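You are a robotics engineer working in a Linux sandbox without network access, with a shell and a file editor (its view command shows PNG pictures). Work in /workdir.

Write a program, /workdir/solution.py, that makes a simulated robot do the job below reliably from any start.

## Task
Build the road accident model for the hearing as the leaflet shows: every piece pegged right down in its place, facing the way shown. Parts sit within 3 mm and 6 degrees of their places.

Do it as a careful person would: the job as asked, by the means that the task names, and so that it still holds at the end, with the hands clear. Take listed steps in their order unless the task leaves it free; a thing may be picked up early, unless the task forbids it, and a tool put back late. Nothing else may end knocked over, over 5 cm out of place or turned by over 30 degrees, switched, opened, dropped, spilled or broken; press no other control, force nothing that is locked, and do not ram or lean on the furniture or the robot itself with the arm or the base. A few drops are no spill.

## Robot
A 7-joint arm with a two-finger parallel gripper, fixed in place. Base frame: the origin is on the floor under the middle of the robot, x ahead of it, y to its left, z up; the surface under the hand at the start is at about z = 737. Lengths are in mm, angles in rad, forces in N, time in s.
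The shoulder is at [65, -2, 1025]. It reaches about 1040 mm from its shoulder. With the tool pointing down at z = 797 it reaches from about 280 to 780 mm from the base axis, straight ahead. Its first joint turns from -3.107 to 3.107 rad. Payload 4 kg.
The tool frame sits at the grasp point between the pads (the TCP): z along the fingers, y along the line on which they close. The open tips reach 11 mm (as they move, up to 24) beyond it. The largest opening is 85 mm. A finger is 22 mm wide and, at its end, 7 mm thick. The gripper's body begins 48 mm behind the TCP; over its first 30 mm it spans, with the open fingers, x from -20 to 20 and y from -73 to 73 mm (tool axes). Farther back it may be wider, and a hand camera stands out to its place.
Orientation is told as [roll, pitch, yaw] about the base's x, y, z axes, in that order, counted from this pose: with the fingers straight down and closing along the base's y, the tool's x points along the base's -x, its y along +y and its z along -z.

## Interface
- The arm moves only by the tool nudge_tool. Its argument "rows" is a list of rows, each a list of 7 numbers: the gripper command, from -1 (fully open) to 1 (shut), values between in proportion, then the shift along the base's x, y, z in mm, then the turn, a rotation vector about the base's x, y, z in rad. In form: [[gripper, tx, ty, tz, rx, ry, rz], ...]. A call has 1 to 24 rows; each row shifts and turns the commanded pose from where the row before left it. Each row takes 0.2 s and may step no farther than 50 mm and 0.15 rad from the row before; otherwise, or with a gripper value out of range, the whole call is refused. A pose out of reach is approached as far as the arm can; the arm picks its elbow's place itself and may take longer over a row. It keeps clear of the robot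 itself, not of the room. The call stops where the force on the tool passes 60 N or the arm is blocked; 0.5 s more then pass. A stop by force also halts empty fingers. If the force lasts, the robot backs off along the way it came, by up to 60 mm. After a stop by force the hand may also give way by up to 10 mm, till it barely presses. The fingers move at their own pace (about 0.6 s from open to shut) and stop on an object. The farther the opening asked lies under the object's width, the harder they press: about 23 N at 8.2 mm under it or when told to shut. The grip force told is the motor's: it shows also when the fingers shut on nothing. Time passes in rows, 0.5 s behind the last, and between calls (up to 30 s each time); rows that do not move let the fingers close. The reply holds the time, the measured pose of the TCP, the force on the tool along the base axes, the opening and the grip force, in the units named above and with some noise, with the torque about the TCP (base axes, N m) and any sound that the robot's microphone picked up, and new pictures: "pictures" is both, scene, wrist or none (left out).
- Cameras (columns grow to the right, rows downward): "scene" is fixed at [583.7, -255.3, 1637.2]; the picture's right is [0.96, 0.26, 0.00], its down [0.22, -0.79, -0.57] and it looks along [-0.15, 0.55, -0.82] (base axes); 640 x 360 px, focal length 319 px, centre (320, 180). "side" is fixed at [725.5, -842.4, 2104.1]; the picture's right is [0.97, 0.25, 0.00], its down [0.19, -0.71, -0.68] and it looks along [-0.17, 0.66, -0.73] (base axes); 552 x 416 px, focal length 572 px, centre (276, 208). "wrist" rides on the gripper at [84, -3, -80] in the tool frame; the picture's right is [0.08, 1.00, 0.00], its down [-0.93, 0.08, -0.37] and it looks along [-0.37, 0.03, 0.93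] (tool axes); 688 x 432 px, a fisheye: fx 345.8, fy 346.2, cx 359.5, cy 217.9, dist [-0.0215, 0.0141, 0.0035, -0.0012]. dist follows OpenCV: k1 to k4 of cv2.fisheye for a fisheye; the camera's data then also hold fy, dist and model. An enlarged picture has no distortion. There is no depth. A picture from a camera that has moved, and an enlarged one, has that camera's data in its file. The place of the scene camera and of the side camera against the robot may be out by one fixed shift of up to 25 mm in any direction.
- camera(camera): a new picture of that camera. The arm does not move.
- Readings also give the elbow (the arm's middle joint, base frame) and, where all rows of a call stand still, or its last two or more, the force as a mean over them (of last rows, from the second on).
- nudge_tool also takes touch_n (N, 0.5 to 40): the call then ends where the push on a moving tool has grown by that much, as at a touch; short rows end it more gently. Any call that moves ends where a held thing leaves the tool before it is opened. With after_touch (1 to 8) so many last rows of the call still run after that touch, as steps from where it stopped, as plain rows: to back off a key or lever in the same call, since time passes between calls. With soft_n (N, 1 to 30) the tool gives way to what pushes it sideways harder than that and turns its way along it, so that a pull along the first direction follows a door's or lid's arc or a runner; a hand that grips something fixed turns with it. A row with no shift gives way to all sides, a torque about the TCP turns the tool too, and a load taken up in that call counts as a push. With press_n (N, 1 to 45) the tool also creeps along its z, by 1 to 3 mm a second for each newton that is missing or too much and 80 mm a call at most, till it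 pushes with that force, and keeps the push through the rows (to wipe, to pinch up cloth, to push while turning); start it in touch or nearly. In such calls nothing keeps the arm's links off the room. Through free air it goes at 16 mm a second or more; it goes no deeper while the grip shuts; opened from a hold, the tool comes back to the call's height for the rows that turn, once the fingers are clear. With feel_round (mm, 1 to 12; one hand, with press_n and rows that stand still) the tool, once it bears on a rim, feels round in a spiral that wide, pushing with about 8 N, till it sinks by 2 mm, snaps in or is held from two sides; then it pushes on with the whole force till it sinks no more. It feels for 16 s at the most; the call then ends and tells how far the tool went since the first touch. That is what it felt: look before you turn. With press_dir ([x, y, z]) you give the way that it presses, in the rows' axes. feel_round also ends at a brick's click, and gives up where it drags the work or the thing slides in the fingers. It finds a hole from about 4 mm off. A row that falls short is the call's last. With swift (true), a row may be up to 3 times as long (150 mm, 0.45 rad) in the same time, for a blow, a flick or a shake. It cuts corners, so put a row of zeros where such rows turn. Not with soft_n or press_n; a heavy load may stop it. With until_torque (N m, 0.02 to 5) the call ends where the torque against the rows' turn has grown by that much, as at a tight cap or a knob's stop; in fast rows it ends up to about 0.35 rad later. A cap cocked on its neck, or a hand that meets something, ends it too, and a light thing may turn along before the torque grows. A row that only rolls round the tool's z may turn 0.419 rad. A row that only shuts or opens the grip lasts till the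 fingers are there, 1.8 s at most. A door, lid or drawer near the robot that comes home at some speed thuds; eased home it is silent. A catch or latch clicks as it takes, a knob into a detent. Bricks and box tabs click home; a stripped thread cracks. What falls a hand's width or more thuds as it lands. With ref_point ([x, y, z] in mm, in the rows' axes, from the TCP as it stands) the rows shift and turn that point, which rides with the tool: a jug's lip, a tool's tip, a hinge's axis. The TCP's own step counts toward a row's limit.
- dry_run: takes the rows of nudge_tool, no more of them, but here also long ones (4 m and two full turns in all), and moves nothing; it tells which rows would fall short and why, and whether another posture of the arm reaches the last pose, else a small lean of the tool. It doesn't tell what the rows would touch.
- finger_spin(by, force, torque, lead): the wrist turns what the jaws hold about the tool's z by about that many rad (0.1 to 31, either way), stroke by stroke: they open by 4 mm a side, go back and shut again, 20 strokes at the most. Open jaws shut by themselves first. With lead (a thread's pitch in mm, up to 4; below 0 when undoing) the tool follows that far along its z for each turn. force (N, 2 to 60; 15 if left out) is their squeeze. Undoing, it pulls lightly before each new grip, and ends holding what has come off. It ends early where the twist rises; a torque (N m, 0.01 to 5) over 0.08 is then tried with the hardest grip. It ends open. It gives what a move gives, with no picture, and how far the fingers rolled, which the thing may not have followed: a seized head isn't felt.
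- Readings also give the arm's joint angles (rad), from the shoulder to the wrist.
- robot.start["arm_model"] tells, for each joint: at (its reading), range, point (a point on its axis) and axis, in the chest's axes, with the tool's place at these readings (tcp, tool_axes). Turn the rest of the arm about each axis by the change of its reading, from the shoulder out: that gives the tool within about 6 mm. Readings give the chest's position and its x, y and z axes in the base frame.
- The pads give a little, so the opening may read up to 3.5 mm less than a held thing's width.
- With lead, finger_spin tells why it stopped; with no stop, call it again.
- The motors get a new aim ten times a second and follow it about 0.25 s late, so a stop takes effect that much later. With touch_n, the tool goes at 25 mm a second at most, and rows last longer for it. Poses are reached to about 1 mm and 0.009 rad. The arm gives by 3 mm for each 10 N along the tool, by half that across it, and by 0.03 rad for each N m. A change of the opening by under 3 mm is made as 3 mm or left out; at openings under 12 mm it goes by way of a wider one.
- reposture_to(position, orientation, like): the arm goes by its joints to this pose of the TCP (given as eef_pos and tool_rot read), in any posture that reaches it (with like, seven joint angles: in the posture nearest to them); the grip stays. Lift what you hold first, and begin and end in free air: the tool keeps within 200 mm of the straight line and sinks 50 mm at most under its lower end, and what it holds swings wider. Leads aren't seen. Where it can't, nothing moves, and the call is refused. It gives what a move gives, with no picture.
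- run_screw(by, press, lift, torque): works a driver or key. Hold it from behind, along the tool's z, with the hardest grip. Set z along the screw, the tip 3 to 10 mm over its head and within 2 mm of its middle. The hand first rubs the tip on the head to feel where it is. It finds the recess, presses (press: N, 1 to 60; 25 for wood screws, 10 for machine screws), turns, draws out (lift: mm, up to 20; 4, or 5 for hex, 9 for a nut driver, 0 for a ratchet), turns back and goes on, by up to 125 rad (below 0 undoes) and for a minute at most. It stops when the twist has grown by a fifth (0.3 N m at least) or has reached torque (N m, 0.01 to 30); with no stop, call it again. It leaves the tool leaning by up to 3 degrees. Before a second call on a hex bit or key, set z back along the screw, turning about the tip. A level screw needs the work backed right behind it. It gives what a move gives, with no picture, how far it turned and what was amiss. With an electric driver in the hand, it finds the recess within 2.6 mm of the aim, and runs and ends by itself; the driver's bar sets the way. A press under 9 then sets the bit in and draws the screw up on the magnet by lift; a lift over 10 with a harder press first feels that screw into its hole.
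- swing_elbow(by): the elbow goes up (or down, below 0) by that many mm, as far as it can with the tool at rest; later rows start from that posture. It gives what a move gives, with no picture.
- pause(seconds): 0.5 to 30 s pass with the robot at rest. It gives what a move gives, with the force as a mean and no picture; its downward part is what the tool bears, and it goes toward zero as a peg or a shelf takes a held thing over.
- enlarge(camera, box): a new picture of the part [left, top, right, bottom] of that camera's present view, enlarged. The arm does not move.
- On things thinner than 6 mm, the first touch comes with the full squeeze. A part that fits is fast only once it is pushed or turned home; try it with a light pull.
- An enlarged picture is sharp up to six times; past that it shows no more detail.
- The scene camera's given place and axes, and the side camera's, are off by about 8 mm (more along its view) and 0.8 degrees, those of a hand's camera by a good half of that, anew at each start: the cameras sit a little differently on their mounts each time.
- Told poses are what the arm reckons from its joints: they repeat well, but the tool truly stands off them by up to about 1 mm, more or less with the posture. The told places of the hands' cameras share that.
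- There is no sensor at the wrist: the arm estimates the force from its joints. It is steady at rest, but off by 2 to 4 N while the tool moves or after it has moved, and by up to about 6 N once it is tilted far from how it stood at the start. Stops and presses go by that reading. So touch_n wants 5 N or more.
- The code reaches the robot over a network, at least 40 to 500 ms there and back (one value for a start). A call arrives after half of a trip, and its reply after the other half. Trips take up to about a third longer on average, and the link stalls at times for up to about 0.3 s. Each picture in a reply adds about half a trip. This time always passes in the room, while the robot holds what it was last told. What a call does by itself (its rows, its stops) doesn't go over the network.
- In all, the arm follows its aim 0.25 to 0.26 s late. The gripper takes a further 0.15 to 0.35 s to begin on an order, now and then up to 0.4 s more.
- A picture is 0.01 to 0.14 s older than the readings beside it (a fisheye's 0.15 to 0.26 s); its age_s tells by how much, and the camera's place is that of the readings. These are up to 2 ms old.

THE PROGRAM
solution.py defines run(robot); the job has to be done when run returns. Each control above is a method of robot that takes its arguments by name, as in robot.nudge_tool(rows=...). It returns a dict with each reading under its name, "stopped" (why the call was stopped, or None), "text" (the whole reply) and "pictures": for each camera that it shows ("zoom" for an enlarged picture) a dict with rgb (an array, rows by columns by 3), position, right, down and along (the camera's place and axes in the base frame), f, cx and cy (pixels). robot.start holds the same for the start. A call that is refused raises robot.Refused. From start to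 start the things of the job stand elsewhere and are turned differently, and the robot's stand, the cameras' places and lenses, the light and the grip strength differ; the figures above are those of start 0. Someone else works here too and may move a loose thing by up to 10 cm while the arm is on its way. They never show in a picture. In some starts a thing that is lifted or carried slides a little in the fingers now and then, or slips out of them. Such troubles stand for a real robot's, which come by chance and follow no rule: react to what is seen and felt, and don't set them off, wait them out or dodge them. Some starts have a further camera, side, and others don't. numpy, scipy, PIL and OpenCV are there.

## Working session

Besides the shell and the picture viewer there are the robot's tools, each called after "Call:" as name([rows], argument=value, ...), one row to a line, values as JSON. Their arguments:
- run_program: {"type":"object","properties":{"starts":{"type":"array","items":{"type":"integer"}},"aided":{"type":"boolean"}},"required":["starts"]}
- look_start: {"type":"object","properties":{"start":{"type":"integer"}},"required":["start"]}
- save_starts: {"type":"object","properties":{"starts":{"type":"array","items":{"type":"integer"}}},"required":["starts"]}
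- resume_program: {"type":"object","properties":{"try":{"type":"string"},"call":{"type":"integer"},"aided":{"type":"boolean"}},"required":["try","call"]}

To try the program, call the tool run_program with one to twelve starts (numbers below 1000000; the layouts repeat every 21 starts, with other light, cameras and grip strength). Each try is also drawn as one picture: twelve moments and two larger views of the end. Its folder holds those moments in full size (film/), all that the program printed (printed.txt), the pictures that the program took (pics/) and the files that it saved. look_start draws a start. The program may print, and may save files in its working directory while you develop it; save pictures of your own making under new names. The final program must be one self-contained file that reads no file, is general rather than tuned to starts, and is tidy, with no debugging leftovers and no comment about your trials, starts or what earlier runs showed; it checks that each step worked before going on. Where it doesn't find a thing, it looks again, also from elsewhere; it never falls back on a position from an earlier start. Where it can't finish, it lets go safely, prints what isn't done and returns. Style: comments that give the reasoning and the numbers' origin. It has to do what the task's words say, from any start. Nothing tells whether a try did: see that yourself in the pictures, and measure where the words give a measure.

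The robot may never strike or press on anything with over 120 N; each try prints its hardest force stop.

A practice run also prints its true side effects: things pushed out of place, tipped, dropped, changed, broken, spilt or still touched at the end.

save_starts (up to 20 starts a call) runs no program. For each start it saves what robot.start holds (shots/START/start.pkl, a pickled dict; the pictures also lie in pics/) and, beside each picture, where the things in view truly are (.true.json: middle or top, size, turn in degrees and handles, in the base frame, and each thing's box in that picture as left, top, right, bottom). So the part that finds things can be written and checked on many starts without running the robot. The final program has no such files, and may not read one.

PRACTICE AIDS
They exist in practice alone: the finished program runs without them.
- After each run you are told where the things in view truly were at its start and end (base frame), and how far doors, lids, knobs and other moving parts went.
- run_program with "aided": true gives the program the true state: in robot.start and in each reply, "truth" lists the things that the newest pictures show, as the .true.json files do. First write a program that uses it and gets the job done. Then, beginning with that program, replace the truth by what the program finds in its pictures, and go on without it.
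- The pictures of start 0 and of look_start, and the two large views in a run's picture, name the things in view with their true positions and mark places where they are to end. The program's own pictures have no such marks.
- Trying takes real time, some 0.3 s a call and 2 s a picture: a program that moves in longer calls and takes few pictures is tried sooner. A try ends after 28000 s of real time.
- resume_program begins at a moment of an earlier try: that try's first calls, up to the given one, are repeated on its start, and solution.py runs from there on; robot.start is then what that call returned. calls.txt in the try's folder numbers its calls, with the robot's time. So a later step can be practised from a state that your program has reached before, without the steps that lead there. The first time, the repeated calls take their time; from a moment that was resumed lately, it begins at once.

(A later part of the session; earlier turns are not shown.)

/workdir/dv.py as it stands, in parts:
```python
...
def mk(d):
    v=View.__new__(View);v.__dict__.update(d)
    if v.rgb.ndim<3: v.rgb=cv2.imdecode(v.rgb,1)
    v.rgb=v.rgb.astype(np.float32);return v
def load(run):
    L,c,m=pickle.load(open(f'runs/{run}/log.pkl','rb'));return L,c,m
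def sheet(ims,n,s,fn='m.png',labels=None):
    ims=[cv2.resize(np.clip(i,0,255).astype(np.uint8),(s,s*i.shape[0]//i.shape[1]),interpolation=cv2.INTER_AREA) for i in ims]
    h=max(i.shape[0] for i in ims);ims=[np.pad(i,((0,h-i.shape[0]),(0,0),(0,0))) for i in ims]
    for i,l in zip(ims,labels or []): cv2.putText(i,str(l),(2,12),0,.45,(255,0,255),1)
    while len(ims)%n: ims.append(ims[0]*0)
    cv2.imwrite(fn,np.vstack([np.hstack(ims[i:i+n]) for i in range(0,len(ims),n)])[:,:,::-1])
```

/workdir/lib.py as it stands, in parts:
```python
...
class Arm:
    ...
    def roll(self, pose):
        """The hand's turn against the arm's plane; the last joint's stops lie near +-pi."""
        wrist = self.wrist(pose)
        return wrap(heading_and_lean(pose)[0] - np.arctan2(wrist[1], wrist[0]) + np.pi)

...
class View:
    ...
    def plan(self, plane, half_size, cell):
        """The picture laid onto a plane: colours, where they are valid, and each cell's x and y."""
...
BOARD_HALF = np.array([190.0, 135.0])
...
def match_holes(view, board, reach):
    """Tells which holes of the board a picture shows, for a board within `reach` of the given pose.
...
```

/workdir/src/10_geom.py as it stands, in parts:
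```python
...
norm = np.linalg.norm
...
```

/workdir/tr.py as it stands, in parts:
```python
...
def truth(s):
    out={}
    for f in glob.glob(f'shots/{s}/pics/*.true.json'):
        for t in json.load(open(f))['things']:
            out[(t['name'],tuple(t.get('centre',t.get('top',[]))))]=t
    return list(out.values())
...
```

```bash
cd /workdir && cat src/dev1.py dv.py tr.py && cat dim.py
```

```text
import pickle
np.set_printoptions(suppress=True,precision=2,linewidth=150)
def tip(w): return 11+np.sqrt(57.15**2-(w/2-5)**2)-43.1
G={'car':[(0,33,(0,0,16))],'van':[(0,37,(0,0,20))],'hedge':[(0,16,(0,0,24)),(90,60,(0,0,24))],'shop':[(90,76,(0,0,38))],'house':[(90,74,(0,0,50))],
 'shelter':[(90,66,(0,0,43)),(0,28,(0,0,45))],'light':[(90,13,(0,0,62))],'lamp':[(90,10,(0,-5,104))],'tree':[(a,40,(0,0,55)) for a in range(0,180,30)]}
def run(robot):
    arm=Arm(robot);cam=HandCamera(robot,arm);LOG=[]
    def log(tag,v,**k):
        v.rgb=v.rgb.astype(np.uint8);LOG.append((tag,dict(v.__dict__),k));v.rgb=v.rgb.astype(np.float32);return v
    try: job(robot,arm,cam,log)
    finally: pickle.dump((LOG,cam.correction,cam.told_mount),open('log.pkl','wb'))
def job(robot,arm,cam,log):
    sc,board=spot_board(View(robot.start['pictures']['scene']),flat(400,0,755),(600,900))
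    az=np.arctan2(board[1,3],board[0,3]-60);S=[]
    for roll,pitch,side,d in ((2.0,.2,0,380),(1.2,.1,.3,290),(0,.5,0,260),(0,-.1,0,340),(-1.2,.1,-.3,290),(-2.2,.2,0,300)):
        axes=tool_axes(az-np.pi+roll)@turn([side,pitch,0]);P=cam.pose_to_see(board[:3,3],d,axes)
        print('cal',arm.strain(P),P[:3,3])
        if not np.isfinite(arm.strain(P)): continue
        arm.go(P,rest=2)
        v=log('cal',cam.close_up(carry(board,HOLES*1.15)));m=match_holes(v,board,15 if S else 50)
        if m: S.append((v,*m[:2]));board=m[2];print(len(m[0]),board[:3,3])
    cam.correction,board,rms=solve_mount(S,board);print('mount',cam.correction[:3,3],turn_of(cam.correction)/DEG,board[:3,3],turn_of(board)/DEG,rms)
    T=[t for t in robot.start['truth'] if 'model' in t['name']]
    for name,x,y,f in LEAFLET:
        t=[t for t in T if t['name'].replace('model ','')==name][0];T.remove(t);k=name.split()[-1]
        src=flat(*t['centre'][:2],board[2,3],t['yaw']*DEG)@flat(0,{'shop':3.5,'lamp':9}.get(k,0));best=None
        for (a,w,c),flip,tilt,fy in itertools.product(G[k],(0,180),range(-35,36,5),range(0,360,30) if k=='tree' else [f]):
            dst=board@flat(x,y,0,fy*DEG)
            if k=='tree' and (a+fy)%180: continue
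            g=frame(tool_axes((a+flip)*DEG)@turn([0,tilt*DEG,0]),c)@frame(None,(0,0,12-tip(w)))
            cost=sum(arm.strain(shifted(p@g,UP*h)) for p in (src,dst) for h in (0,130))+abs(tilt)/20
            if best is None or cost<best[0]: best=(cost,g,w,a+flip,tilt,dst)
        cost,g,w,*_,dst=best;print('==',name,cost,best[3:5])
        if not np.isfinite(cost): continue
        hw=np.array(t['size'])/2+[12,12,0];box=corners([-hw[0],-hw[1],-12],[hw[0],hw[1],t['size'][2]])
        arm.opening_asked=85
        arm.go(shifted(src@g,UP*130),rest=2);log('above',cam.close_up(carry(src,box)),name=name,pose=src)
        arm.opening_asked=min(w+20,85)
        arm.go(shifted(src@g,UP*45),rest=2);log('near',cam.close_up(carry(src,box)),name=name,pose=src)
        print(arm.move(src@g,12,rest=1),arm.force,arm.opening);arm.grip(0);print('grip',arm.opening,arm.reading['finger_force'],arm.force,(inv(src@g)@arm.pose)[:3,3])
        g=inv(src)@arm.pose
        log('grip',cam.close_up(carry(src,box)),name=name,pose=src)
        for h in (3,6):
            arm.move(shifted(src@g,UP*h),3);print(' lift',h,arm.force,end='')
        arm.move(shifted(src@g,UP*50),10,rest=2);p=arm.pose@inv(g);log('lift',cam.close_up(np.vstack([carry(p,box),carry(src,box)])),name=name,pose=p,src=src)
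        arm.go(shifted(src@g,UP*130));arm.go(shifted(dst@g,UP*130),rest=1)
        p=arm.pose@inv(g);sv=View(robot.start['pictures']['scene']);u,v=sv.project(carry(p,[0,0,25]))
        log('scene',View(robot.enlarge(camera='scene',box=[int(u-53),int(v-30),int(u+53),int(v+30)])['pictures']['zoom']),name=name,pose=p)
        arm.go(shifted(dst@g,UP*14),25,rest=2);p=arm.pose@inv(g)
        v=log('hover',cam.close_up(carry(dst,corners([-70,-70,0],[70,70,60]))),name=name,pose=p,board=board)
        m=match_holes(v,board,5)
        if m: print('\n holes',len(m[0]),(inv(dst)@m[2]@inv(board)@dst)[:3,3],(inv(dst)@p)[:3,3])
        s=arm.move(shifted(dst@g,-UP*4),4,touch_n=8);print(' down',s,(inv(dst)@arm.pose@inv(g))[:3,3],arm.force)
        if (inv(dst)@arm.pose@inv(g))[2,3]>2:
            s=arm.send([np.zeros(6)]*3,press_n=12,feel_round=3,press_dir=[0,0,-1]);print(' feel',s,(inv(dst)@arm.pose@inv(g))[:3,3],arm.force,arm.reading['text'][:200])
        log('down',cam.close_up(carry(dst,box)),name=name,pose=dst)
        arm.grip(w+14);arm.go(shifted(dst@g,UP*45),12,rest=1);log('set',cam.close_up(carry(dst,box)),name=name,pose=dst);arm.go(shifted(dst@g,UP*130))
    for roll in (2.3,1.2,0,-1.2,-2.3):
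        for pitch in (-.35,-.2,0,.2):
            P=cam.pose_to_see(board[:3,3],330,tool_axes(az-np.pi+roll)@turn([0,pitch,0]))
            if np.isfinite(arm.strain(P)): break
        arm.go(P,rest=2)
        for x,y in itertools.product((-110,0,130),(-70,60)):
            log('end',cam.close_up(carry(board@flat(x,y),corners([-60,-55,0],[60,55,60]))),board=board)
from lib import *
import pickle,sys,time,glob
np.set_printoptions(suppress=True,precision=2,linewidth=170)
def mk(d):
    v=View.__new__(View);v.__dict__.update(d)
    if v.rgb.ndim<3: v.rgb=cv2.imdecode(v.rgb,1)
    v.rgb=v.rgb.astype(np.float32);return v
def load(run):
    L,c,m=pickle.load(open(f'runs/{run}/log.pkl','rb'));return L,c,m
def sheet(ims,n,s,fn='m.png',labels=None):
    ims=[cv2.resize(np.clip(i,0,255).astype(np.uint8),(s,s*i.shape[0]//i.shape[1]),interpolation=cv2.INTER_AREA) for i in ims]
    h=max(i.shape[0] for i in ims);ims=[np.pad(i,((0,h-i.shape[0]),(0,0),(0,0))) for i in ims]
    for i,l in zip(ims,labels or []): cv2.putText(i,str(l),(2,12),0,.45,(255,0,255),1)
    while len(ims)%n: ims.append(ims[0]*0)
    cv2.imwrite(fn,np.vstack([np.hstack(ims[i:i+n]) for i in range(0,len(ims),n)])[:,:,::-1])
import json,glob,pickle,numpy as np
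def truth(s):
    out={}
    for f in glob.glob(f'shots/{s}/pics/*.true.json'):
        for t in json.load(open(f))['things']:
            out[(t['name'],tuple(t.get('centre',t.get('top',[]))))]=t
    return list(out.values())
if __name__=='__main__':
  for s in list(range(23))+[42]:
    T=truth(s); d=pickle.load(open(f'shots/{s}/start.pkl','rb'))
    print(s,d['eef_pos'],d['tool_rot'],list(d['pictures']),[ (t['name'][:4],t['centre'],t['yaw']) for t in T if 'board' in t['name'] or 'model' not in t['name']])
  for s in [0,1,2,3,21]:
    T=truth(s)
    print(s)
    for b in T:
        if b['name']=='peg board':
            print(b)
            a=np.radians(b['yaw']);R=np.array([[np.cos(a),np.sin(a)],[-np.sin(a),np.cos(a)]])
            for t in T:
                p=R@(np.array(t['centre'][:2])-b['centre'][:2])
                if 'model' in t['name'] and abs(p).max()<160: print('   ',t['name'],p.round(),(t['yaw']-b['yaw']+180)%360-180,t['size'],t['foot_top_z'])
from pm import *
import inspect,json,os
D=pickle.load(open('data.pkl','rb'))
def edges(v,S,pose,rng):
    eye=carry(inv(pose),v.eye);i=S.outline(eye);X=carry(pose,S.marks[i]);uv=v.project(X);t=unit(v.project(X+.5*S.tangents[i]@pose[:3,:3].T)-uv);n=t[:,::-1]*[1,-1]
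    ok=v.covers(uv,10);i,uv,t,n=i[ok],uv[ok],t[ok],n[ok]
    sc=v.scale(pose[:3,3]);s=np.arange(-3*rng*sc-2,3*rng*sc+2,.5)
    pr=sum(v.sample(uv[:,None]+n[:,None]*s[:,None]+t[:,None]*o,v.lg) for o in (-2,0,2))/3
    g=norm(np.gradient(pr,axis=1),axis=2);pk=(g>np.roll(g,1,1))&(g>=np.roll(g,-1,1));pk[:,[0,-1]]=0
    w=pk*g/(g+.02)*np.exp(-.5*(s/sc/rng)**2);k=w.argmax(1).clip(1,len(s)-2);j=np.arange(len(i));a,b,c=g[j,k-1],g[j,k],g[j,k+1]
    off=s[k]+.25*np.clip((c-a)/(2*b-a-c+1e-9),-1,1)
    return i,uv,n,off,w[j,k]**2*S.lengths[i],sc
def fit(kind,P,fixed,show):
    f=F[kind];names=[n for n in P if n not in fixed];V=[]
    for d in D[kind]:
        v=mk(d['v']);v.lg=cv2.GaussianBlur(np.log(v.rgb+25),(0,0),1.0);V.append(v)
    poses=[d['pose'].copy() for d in D[kind]];P0=dict(P);Q=[0]*len(V)
    for it,rng in enumerate([1.5,1.2,1,1,1,.8,.8,.6,.6,.5,.4,.4,.3,.3,.25,.25]):
        S=Shape(f(**P));m=len(names)
        # derivative of marks: nearest edge line of perturbed model
        dM=[]
        from scipy.spatial import cKDTree
        key=lambda S:np.c_[S.marks,S.normals.sum(1)*3,abs(S.tangents)*3]
        for nme in names:
            S2=Shape(f(**{**P,nme:P[nme]+.02}));dd,j=cKDTree(key(S2)).query(key(S));e=S2.marks[j]-S.marks;e-=S2.tangents[j]*np.sum(e*S2.tangents[j],1,keepdims=True);e[norm(e,axis=1)>.05]=0;dM.append(e/.02)
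        N=m+6*len(V);H=np.zeros((N,N));b=np.zeros(N)
        for q,(v,pose) in enumerate(zip(V,poses)):
            i,uv,n,off,w,sc=edges(v,S,pose,rng);Q[q]=w.sum()/S.lengths[i].sum()
            J=[np.sum((v.project(carry(pose,S.marks[i]+.01*e[i]))-uv)*n,1)/.01*(it>2) for e in dM]+[np.sum((v.project(carry(nudged(pose,e*1e-4),S.marks[i]))-uv)*n,1)/1e-4 for e in np.eye(6)]
            J=np.array(J).T/sc;ix=np.r_[:m,m+6*q:m+6*q+6];W=w/rng**2/10
            H[np.ix_(ix,ix)]+=J.T@(J*W[:,None]);b[ix]+=J.T@(W*off/sc)
            dlt=inv(pose)@D[kind][q]['pose'];pw=1/np.array([1.5,1.5,.7,.004,.004,.02])**2;H[ix[m:],ix[m:]]+=pw;b[ix[m:]]+=pw*np.r_[dlt[:3,3],turn_of(dlt)]
        H[range(m),range(m)]+=1;b[:m]+=[.25*(P0[n]-P[n]) for n in names]
        x=np.linalg.solve(H,b)
        for k,n in enumerate(names): P[n]+=x[k]
        poses=[nudged(p,x[m+6*q:m+6*q+6]) for q,p in enumerate(poses)]
    sd=np.sqrt(np.diag(inv(H)))
    print(kind,' '.join(f"{n}={P[n]:.1f}"+('?' if sd[k]>.25 else '') for k,n in enumerate(names)))
    S=Shape(f(**P),1.);ims=[]
    for v,pose in zip(V,poses):
        uv=v.project(carry(pose,S.marks[S.outline(carry(inv(pose),v.eye))]));c=(uv.max(0)+uv.min(0))/2;k=440/(np.ptp(uv,axis=0).max()*1.1)
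        im=cv2.warpAffine((255*(v.rgb/255)**.7).astype(np.uint8),np.c_[np.eye(2)*k,220-k*c],(440,440),flags=cv2.INTER_CUBIC)
        for p in ((uv-c)*k+220).round().astype(int): im[p[1],p[0]]=(0,255,255)
        ims.append(im)
    pickle.dump((P,poses),open(f'fit_{kind}.pkl','wb'))
    return [ims[i] for i in show] if show else ims
if __name__=='__main__':
    out=[]
    for a in sys.argv[1:]:
        k,*r=a.split(':');P={n:float(p.default) for n,p in inspect.signature(F[k]).parameters.items()}
        out+=fit(k,P,r[1].split(',') if len(r)>1 else [],eval('['+r[0]+']') if r else None)
    sheet(out,4,440)
```

View /workdir/start0/pics/000_scene.png

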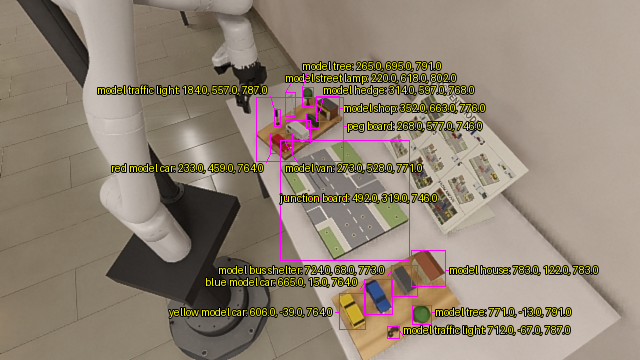

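```bash
cd /workdir && ls runs/008_start6 runs/008_start6/film | head -40; cat runs/008_start6/printed.txt | head -60; cat src/dev0.py; python3 - <<'E'
import pickle
L=pickle.load(open('runs/006_start3/log.pkl','rb'))
for i,(t,r,p) in enumerate(L[:14]):
    print(i,t if isinstance(t,str) else t.get('name'),r['eef_pos'],r['tool_rot'],list(p['pictures']))
d=pickle.load(open('shots/0/start.pkl','rb'))
print(d['arm_model'])
print(d['text'])
E
```

```text
runs/008_start6:
calls.txt
film
film.png
log.pkl
pics
printed.txt
solution.py

runs/008_start6/film:
00_0s.png
01_26s.png
02_45s.png
03_68s.png
04_91s.png
05_123s.png
06_147s.png
07_187s.png
08_220s.png
09_282s.png
10_338s.png
11_406s.png
cal 0.0 [ 545.79  308.64 1042.25]
27 [511.31 293.66 752.94]
cal 0.4862980316402854 [580.44 287.4  942.96]
26 [509.48 291.18 753.34]
cal inf [436.95 233.17 900.09]
cal 0.0 [ 542.23  304.5  1001.68]
27 [507.49 291.39 753.85]
cal 0.0 [517.4  349.03 947.58]
25 [506.63 294.   753.86]
cal 0.0 [500.35 336.91 961.35]
27 [508.76 295.14 753.15]
mount [ 1.93 -2.04 -2.59] [-0.1  -0.5   0.37] [509.09 293.42 755.54] [  0.    -0.01 -50.62] 0.159272918982612
== blue car 0.8916557404889149 (0, -15)
None [ 2.1 -0.4 -1.3] 53.1
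grip 34.0 20.3 [ 0.5 -1.7 -1.5] [-1.02  0.47  0.08]
 lift 3 [ 1.1  0.8 -3. ] lift 6 [ 0.5 -0.5 -1.4]
 holes 17 [-0.4  -0.07  0.32] [ 0.26  0.41 14.38]
 down stopped in row 4: the force on the tool changed by as much as was asked; the commanded pose now lies on the row's line, as far along as the tool got [ 0.28 -0.03  8.39] [ 0.1  0.8 -1.3]
 feel stopped in row 3: it sank and bears again, or is held from two sides; the commanded pose is now the measured one [ 0.89 -0.48 -0.4 ] [ 0.5 -0.4 -0.5] time_s: 43.2
eef_pos: [552.2, 298.7, 782.8]
tool_rot: [-0.002, -0.263, -2.138]
contact_force: [0.5, -0.4, -0.5]
mean force: [-1.81, -0.82, 5.71]
moment: [-0.13, 0.18, 0.14]
opening: 34.0
finger_force:
== red car 0.0 (0, 0)
None [ 1.  -1.2 -0.9] 53.1
grip 34.0 19.7 [0.1 0.7 0. ] [ 0.38 -0.18 -0.18]
 lift 3 [-1.2  1.8 -0.9] lift 6 [-1.8  0.5 -2.6]
 holes 12 [ 0.11 -0.63  0.87] [-0.01 -0.29 14.21]
 down stopped in row 5: the force on the tool changed by as much as was asked; the commanded pose now lies on the row's line, as far along as the tool got [ 0.42 -0.18 -0.09] [ 2.4  0.5 -1.4]
== yellow car 0.5111757572018439 (0, 10)
None [ 1.9 -0.8 -2.4] 53.1
grip 34.0 20.4 [-0.1  0.4 -1.6] [-0.19 -0.1   0.21]
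 lift 3 [-1.4  0.5 -1.6] lift 6 [ 0.5 -0.2 -0.5]
 holes 7 [ 0.22 -0.82  0.79] [ 0.07 -0.19 13.38]
 down None [-0.   -0.26 -0.51] [0.8 0.5 4.6]
== van 0.1118547428035653 (0, 0)
None [ 1.6  0.3 -1.7] 57.1
grip 38.0 20.0 [ 0.6 -1.1 -1.3] [-0.16  0.12  0.27]
 lift 3 [ 0.6  0.6 -2.8] lift 6 [-0.5  0.6 -1. ]
 holes 12 [-0.64  1.63  0.2 ] [ 0.05  0.28 14.41]
 down stopped in row 4: the force on the tool changed by as much as was asked; the commanded pose now lies on the row's line, as far along as the tool got [0.22 0.86 8.51] [ 0.1  0.9 -1.7]
 feel stopped in row 3: it sank and bears again, or is held from two sides; the commanded pose is now the measured one [ 0.79  1.61 -0.59] [ 0.8  0.9 -0.6] time_s: 129.8
eef_pos: [436.7, 403.6, 786.1]
tool_rot: [0.002, -0.007, 2.257]
contact_force: [0.8, 0.9, -0.6]
mean force: [-1.2, 0.03, 4.99]
moment: [-0.23, 0.17, 0.15]
opening: 38.0
finger_force: 19.
== hedge 0.0 (180, 0)
None [ 2.  -1.  -0.2] 35.7
grip 16.0 19.9 [ 1.  -0.3  0.5] [-0.2  -0.1  -0.09]
 lift 3 [ 2.1  0.6 -1.2] lift 6 [ 2.   1.4 -2.2]
 holes 8 [-1.    0.58  0.58] [-0.54 -0.89 14.1 ]
 down stopped in row 3: the force on the tool changed by as much as was asked; the commanded pose now lies on the row's line, as far along as the tool got [ 0.21 -0.61 13.3 ] [ 0.6 -0.8 -2.5]
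 feel stopped in row 3: it sank and bears again, or is held from two sides; the commanded pose is now the measured one [0.26 0.37 3.1 ] [-0.7  1.3 -1.4] time_s: 157.3
eef_pos: [537.6, 415.8, 795.7]
import numpy as np, cv2, pickle, time
from scipy.spatial.transform import Rotation as Rot
DOWN=np.diag([-1.,1,-1])
def rz(a): return Rot.from_rotvec([0,0,a]).as_matrix()
def ry(a): return Rot.from_rotvec([0,a,0]).as_matrix()
def rx(a): return Rot.from_rotvec([a,0,0]).as_matrix()
def pose(r): return np.array(r['eef_pos'],float), Rot.from_euler('xyz',r['tool_rot']).as_matrix()@DOWN
def camR(P): return np.array([P['right'],P['down'],P['along']],float).T
def proj(P,X):
    c=(np.atleast_2d(X)-P['position'])@camR(P)
    if P.get('model')=='fisheye':
        r=np.hypot(c[:,0],c[:,1])+1e-9; th=np.arctan2(r,c[:,2]); k=P['dist']
        td=th*(1+k[0]*th**2+k[1]*th**4+k[2]*th**6+k[3]*th**8)
        return np.c_[P['cx']+P['f']*td*c[:,0]/r,P['cy']+P['fy']*td*c[:,1]/r]
    return np.c_[P['cx']+P['f']*c[:,0]/c[:,2],P['cy']+P['f']*c[:,1]/c[:,2]]
class A:
    def __init__(s,robot): s.robot=robot; s.r=robot.start; s.g=-1; s.log=[]; s.W=robot.start['pictures'].get('wrist')
    def rows(s,rows,**k):
        for i in range(0,len(rows),24):
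            s.r=s.robot.nudge_tool(rows=[[float(v) for v in r] for r in rows[i:i+24]],**k)
            if s.r['stopped']: print('STOP',s.r['stopped']); break
        return s.r
    def go(s,p,R,step=40,**k):
        p0,R0=pose(s.r); d=np.array(p)-p0
        ya=lambda M: np.arctan2(-M[0,1],M[1,1])
        dy=(ya(R)-ya(R0)+np.pi)%(2*np.pi)-np.pi
        az=lambda q: np.arctan2(q[1],q[0]-60)
        j=s.r['joint angles'][6]+dy-(az(p)-az(p0))
        if j>np.pi: dy-=2*np.pi
        if j<-np.pi: dy+=2*np.pi
        w=Rot.from_matrix((rz(dy)@R0).T@R).as_rotvec()
        n=int(max(np.linalg.norm(d)/step,(abs(dy)+np.linalg.norm(w))/0.14))+1
        Rs=[rz(dy*t)@R0@Rot.from_rotvec(w*t).as_matrix() for t in np.linspace(0,1,n+1)]
        s.rows([[s.g,*(d/n),*Rot.from_matrix(Rs[i+1]@Rs[i].T).as_rotvec()] for i in range(n)],**k)
        p1,R1=pose(s.r)
        print('go',np.round(p,1),'err',(p1-p).round(1),Rot.from_matrix(R1@R.T).as_rotvec().round(3),s.r['joint angles'],s.r['contact_force'],s.r['time_s'])
    def pic(s,tag=''):
        s.r=s.robot.pause(seconds=0.5)
        r=s.robot.camera(camera='wrist'); s.W=r['pictures']['wrist']; s.log.append((tag,{k:v for k,v in s.r.items()},r)); return s.W
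    def zoom(s,box,tag='',cam='wrist'):
        r=s.robot.enlarge(camera=cam,box=[int(round(b)) for b in box]); s.log.append((tag,dict(s.r),r)); return r['pictures']['zoom']
    def zat(s,X,k,tag=''):
        u,v=proj(s.W,X)[0]; h,w=s.W['rgb'].shape[:2]
        a=b=min(w/k/2,h/2); u=np.clip(u,a,w-a); v=np.clip(v,b,h-b)
        return s.zoom([u-a,v-b,u+a,v+b],tag)
    def save(s): pickle.dump(s.log,open('log.pkl','wb'))
def view(X,dist,yaw,tilt):
    "tool pose whose camera looks at X from dist, heading yaw, tool pitched by tilt"
    R=rz(yaw)@ry(-tilt)@DOWN
    c=np.array(X)-dist*(R@np.array([-0.37,0.03,0.93]))
    return c-R@np.array([84,-3,-80.]),R
def look(a,X,dist,az,el,rolls=np.arange(0,6.28,.2)):
    "camera at azimuth az / elevation el from X"
    p,R=pose(a.robot.start);W=a.robot.start['pictures']['wrist'];Rc=R.T@camR(W);tc=R.T@(W['position']-p)
    z=-np.array([np.cos(az)*np.cos(el),np.sin(az)*np.cos(el),np.sin(el)]);x=np.array([-np.sin(az),np.cos(az),0]);C=np.c_[x,np.cross(z,x),z]
    best=None
    for ro in rolls:
        R=C@rz(ro)@Rc.T;p=X-dist*z-R@tc;w=p-310*R[:,2];d=np.linalg.norm(w-[60,0,1025])
        j7=(np.arctan2(-R[0,1],R[1,1])-np.arctan2(p[1],p[0]-60))%(2*np.pi)-np.pi
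        if d>715 or d<400 or abs(j7)>2.6 or p[2]<905: continue
        c=np.arccos(-R[2,2])+.05*abs(j7)
        if best is None or c<best[0]: best=(c,p,R)
    if best is None: print('no view',az,el); return False
    a.go(best[1],best[2]); return True
0 board [472.5, 383.0, 983.5] [-0.153, 0.435, 2.131] ['wrist']
1 board [472.5, 383.0, 983.5] [-0.153, 0.435, 2.131] ['zoom']
2 board [464.2, 288.7, 940.4] [0.32, 0.34, -0.69] ['wrist']
3 board [464.2, 288.7, 940.4] [0.32, 0.34, -0.69] ['zoom']
4 hand [503.8, 359.4, 925.1] [0.0, -0.003, -1.002] ['zoom']
5 hand [503.8, 359.4, 925.1] [0.0, -0.003, -1.002] ['zoom']
6 all [657.1, 15.3, 939.0] [-0.004, 0.4, -0.975] ['wrist']
7 blue model car [657.1, 15.3, 939.0] [-0.004, 0.4, -0.975] ['zoom']
8 model van [657.1, 15.3, 939.0] [-0.004, 0.4, -0.975] ['zoom']
9 model hedge [657.1, 15.3, 939.0] [-0.004, 0.4, -0.975] ['zoom']
10 model shop [657.1, 15.3, 939.0] [-0.004, 0.4, -0.975] ['zoom']
11 model traffic light [657.1, 15.3, 939.0] [-0.004, 0.4, -0.975] ['zoom']
12 model street lamp [657.1, 15.3, 939.0] [-0.004, 0.4, -0.975] ['zoom']
13 model tree [657.1, 15.3, 939.0] [-0.004, 0.4, -0.975] ['zoom']
{'at': [1.28613, 0.36931, -0.01414, 1.61408, 0.00698, 1.15646, 1.83958], 'range': [[-3.05433, 3.05433], [-2.19911, 2.19911], [-3.05433, 3.05433], [0.03491, 2.53073], [-3.05433, 3.05433], [-2.04204, 2.04204], [-3.05433, 3.05433]], 'point': [[60.0, 0.0, -128.4], [65.2, -1.5, 0.0], [92.6, 69.6, 196.2], [107.8, 144.2, 392.4], [152.4, 329.9, 308.9], [178.1, 423.5, 266.4], [178.2, 423.8, 99.0]], 'axis': [[0.0, 0.0, 1.0], [-0.9597, 0.2809, 0.0], [-0.1014, -0.3464, -0.9326], [-0.9634, 0.2682, 0.0051], [-0.2437, -0.8831, 0.401], [-0.9641, 0.2655, -0.0013], [-0.0017, -0.0013, 1.0]], 'slides': [False, False, False, False, False, False, False], 'tcp':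 [178.4, 424.0, -43.1], 'tool_axes': [[-1.0, 0.0, -0.0017], [0.0, 1.0, 0.0013], [0.0017, 0.0013, -1.0]]}
time_s: 0.0
eef_pos: [178.2, 423.8, 981.7]
tool_rot: [0.002, -0.002, 0.0]
contact_force: [0.0, 0.0, 0.0]
moment: [0.0, 0.0, 0.0]
opening: 85.1
finger_force: 0.1
joint angles: [1.286, 0.37, -0.014, 1.614, 0.007, 1.157, 1.84]
elbow: [107.9, 144.0, 1416.9]
chest position: [0.0, 0.0, 1025.0]
chest axes: [[1.0, 0.0003, 0.0], [-0.0003, 1.0, 0.0], [0.0, 0.0, 1.0]]
```

```bash
cd /workdir && python3 - <<'E'
from dv import *
L=pickle.load(open('runs/006_start3/log.pkl','rb'))
ims=[p['pictures']['wrist']['rgb'] for t,r,p in L if t=='all']
print(len(ims),[ (r['eef_pos'],r['tool_rot']) for t,r,p in L if t=='all'])
sheet([np.float32(i) for i in (ims[0],ims[2],ims[-3],ims[-1])],2,688)
L,c,m=load('008_start6')
ims=[mk(d).rgb for t,d,k in L if k.get('name') in('red car','house','traffic light') and t in('above','near','grip','hover')][:12]
sheet(ims,4,340,'m2.png')
E
```

```text
10 [([657.1, 15.3, 939.0], [-0.004, 0.4, -0.975]), ([635.4, 140.7, 950.1], [0.11, -0.208, -1.824]), ([542.3, 154.1, 913.9], [0.22, -0.548, -1.166]), ([587.4, -80.3, 917.1], [0.021, -0.588, 0.946]), ([678.3, -30.4, 951.5], [-0.012, -0.234, 1.66]), ([233.9, 570.6, 932.8], [-0.075, 0.499, -1.92]), ([167.9, 631.0, 946.2], [0.114, -0.208, -0.658]), ([119.4, 549.3, 911.0], [0.218, -0.548, 0.007]), ([214.3, 530.5, 913.7], [0.154, -0.539, -1.677]), ([217.1, 531.7, 915.0], [0.145, -0.522, -1.707])]
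```

View /workdir/m.png

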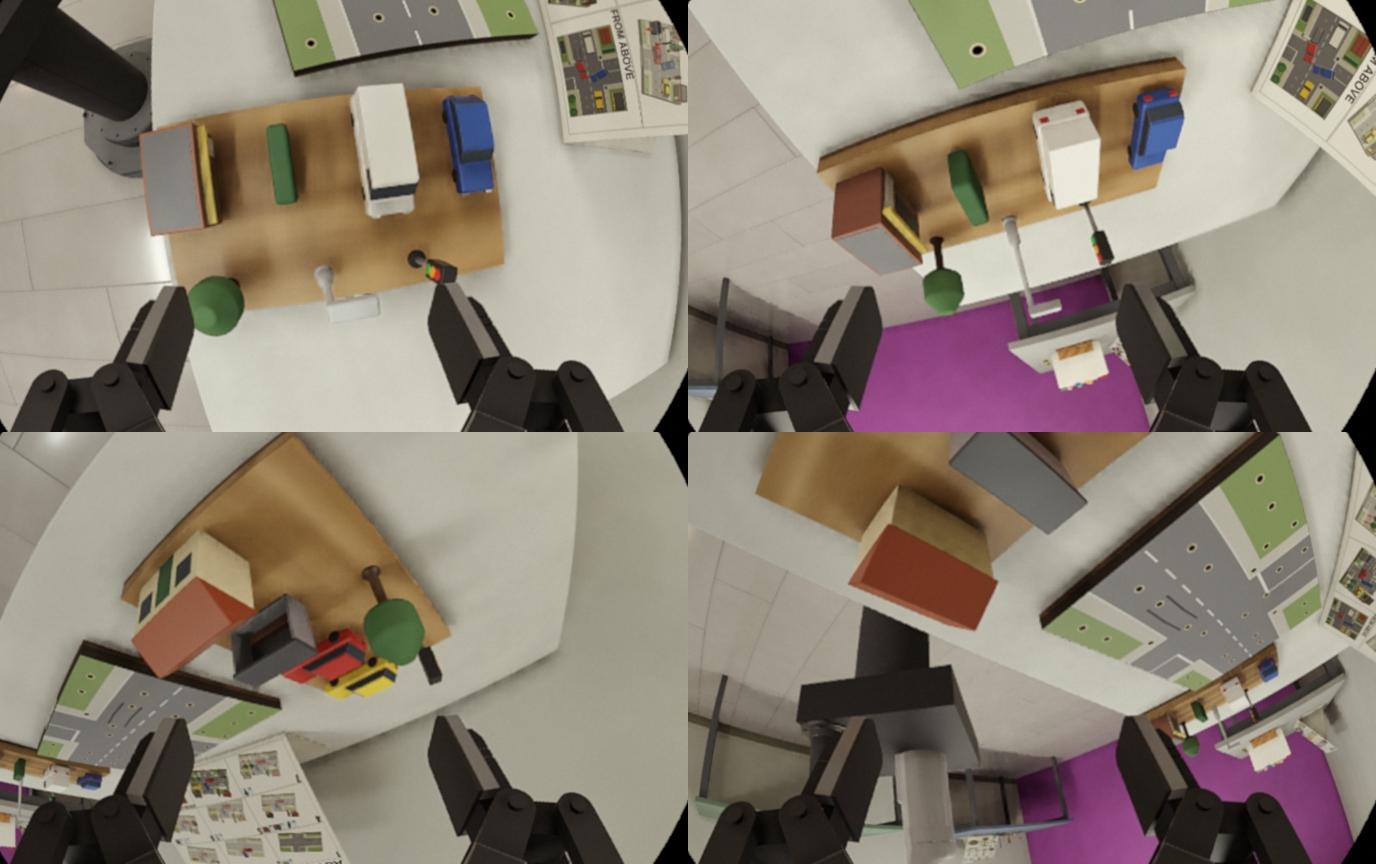

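View /workdir/m2.png

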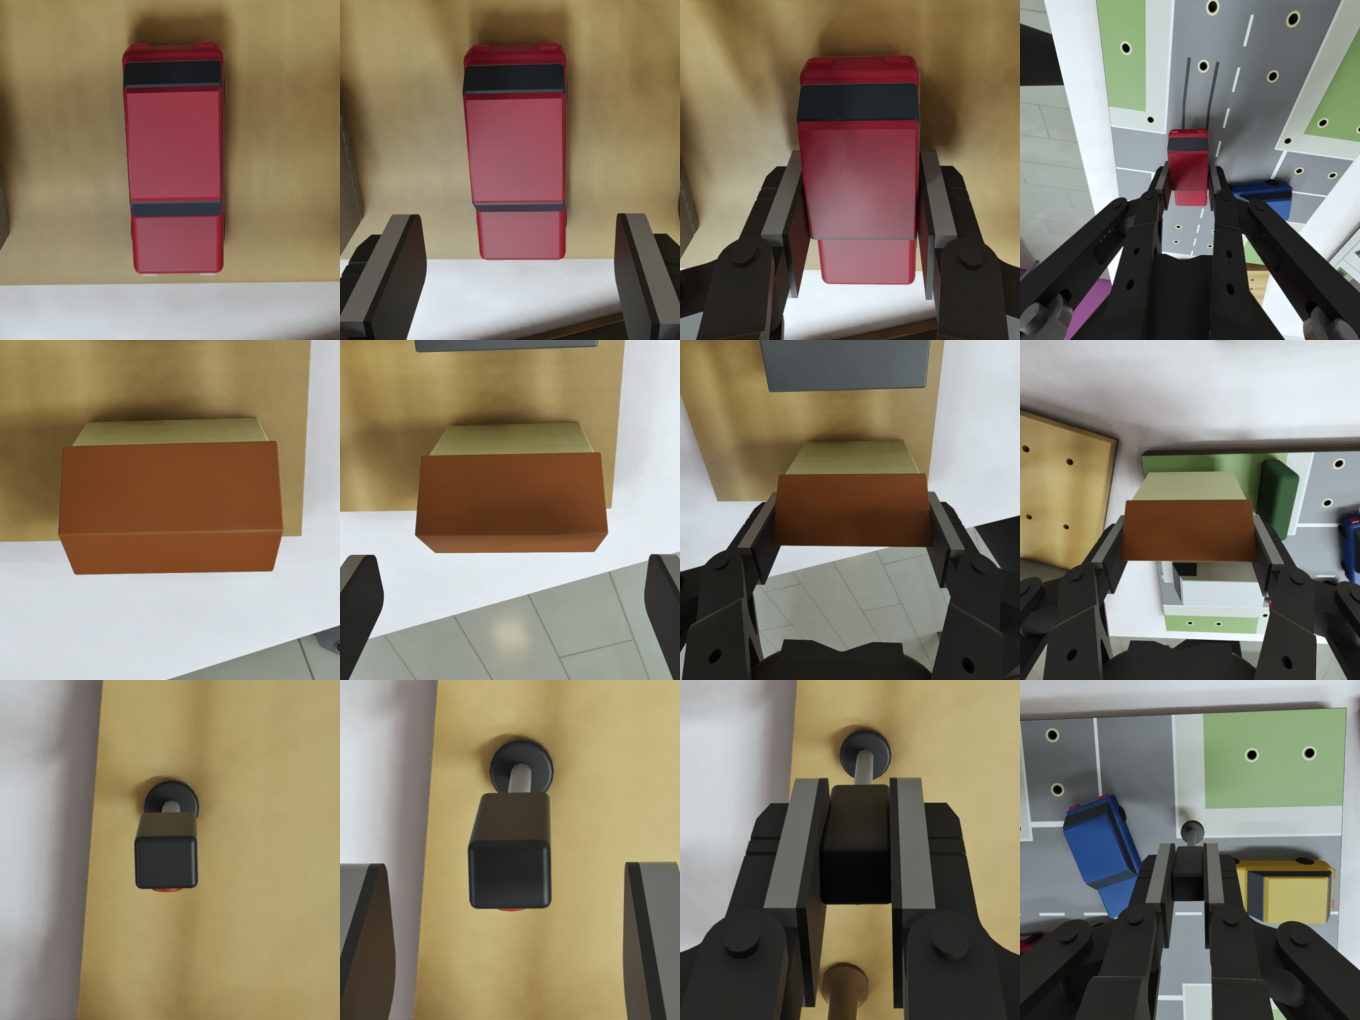

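```bash
cd /workdir && ls runs/008_start6/pics | head -8; head -5 runs/008_start6/calls.txt | cut -c1-200; grep -a holes runs/008_start6/printed.txt; du -sh runs/008_start6 runs/008_start6/pics; df -h /workdir | tail -1; cat runs/008_start6/pics/$(ls runs/008_start6/pics | grep zoom.json | head -1); python3 - <<'E'
from dv import *
L,c,m=load('008_start6')
board=[k['board'] for t,d,k in L if 'board' in k][0]
v=mk(L[2][1]);v.pose=v.told@c
b=match_holes(v,board,5)[2]
im,ok,g=v.plan(b,BOARD_HALF+10,0.25)
cv2.imwrite('m.png',cv2.resize(im[::-1,:,::-1],None,fx=.6,fy=.6,interpolation=cv2.INTER_AREA))
l=np.log(im+20)
def prof(p,ax):
    d=norm(np.gradient(p,axis=0),axis=1);pk=np.nonzero((d>np.roll(d,1))&(d>=np.roll(d,-1))&(d>.02))[0]
    return [round(float(ax[k]+.125*(d[min(k+1,len(d)-1)]-d[k-1])/(2*d[k]-d[k-1]-d[min(k+1,len(d)-1)])),1) for k in pk]
X=g[0,:,0];Y=g[:,0,1]
for y in (-128,128): print('y',y,prof(l[abs(Y-y)<3].mean(0),X))
for x in (-180,180): print('x',x,prof(l[:,abs(X-x)<3].mean(1),Y))
E
python3 - <<'E'
import sys;sys.path.insert(0,'/workdir')
import os;os.chdir('/workdir')
from tr import *
for t in truth(0):
    if 'model' not in t['name']: print(t)
E
```

```text
000_scene.json
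000_scene.png
000_side.json
000_side.png
000_wrist.json
000_wrist.png
002_zoom.json
002_zoom.png
1 3.0 s nudge_tool
2 3.1 s enlarge
3 5.5 s nudge_tool
4 5.6 s enlarge
5 8.9 s nudge_tool
 holes 17 [-0.4  -0.07  0.32] [ 0.26  0.41 14.38]
 holes 12 [ 0.11 -0.63  0.87] [-0.01 -0.29 14.21]
 holes 7 [ 0.22 -0.82  0.79] [ 0.07 -0.19 13.38]
 holes 12 [-0.64  1.63  0.2 ] [ 0.05  0.28 14.41]
 holes 8 [-1.    0.58  0.58] [-0.54 -0.89 14.1 ]
 holes 8 [-0.69  0.72  0.61] [-0.28 -0.17 14.28]
 holes 5 [-0.56 -1.4   0.76] [-0.52 -0.57 14.3 ]
 holes 4 [-0.73 -0.06  0.41] [-0.4  -0.5  14.29]
 holes 4 [-0.5   0.82  1.16] [-0.37 -0.13 13.61]
 holes 5 [0.96 0.44 1.46] [ 0.51 -0.05 13.6 ]
233M	runs/008_start6
/dev/vda        252G  2.0G   80G   3% /
{"position": [495.6, 342.3, 1133.6], "right": [0.5193, 0.8539, -0.0355], "down": [0.844, -0.5057, 0.1786], "along": [0.1345, -0.1227, -0.9833], "f": 587.1, "cx": 341.6, "cy": 429.2, "age_s": 0.186}y -128 [-190.7, -62.5, -42.4, -40.1, 13.4, 16.0, 69.4, 71.9, 92.2, 190.0]
y 128 [-190.9, -189.8, -62.4, -42.2, -40.1, -21.7, -19.2, -18.8, -15.8, -13.1, 13.5, 16.1, 69.7, 71.9, 92.1, 189.2, 190.1]
x -180 [-135.8, -97.6, -77.5, -75.0, -17.0, -14.3, 44.3, 46.5, 66.7, 134.6, 135.8, 137.7, 141.3]
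x 180 [-135.5, -97.4, -77.4, -75.3, -16.8, -14.3, 44.3, 46.4, 66.5, 134.1, 135.0, 136.4]
{'name': 'junction board', 'centre': [492.0, 319.0, 746.0], 'size': [380.0, 270.0, 18.0], 'yaw': -46.0, 'tilt': 0, 'foot_top_z': [737.0, 755.0], 'box': [280, 140, 409, 260]}
{'name': 'peg board', 'centre': [268.0, 577.0, 746.0], 'size': [170.0, 300.0, 18.0], 'yaw': -30.0, 'tilt': 0, 'foot_top_z': [737.0, 755.0], 'box': [256, 97, 343, 161]}[ WARN:0@0.757] global loadsave.cpp:1063 imwrite_ Unsupported depth image for selected encoder is fallbacked to CV_8U.
```

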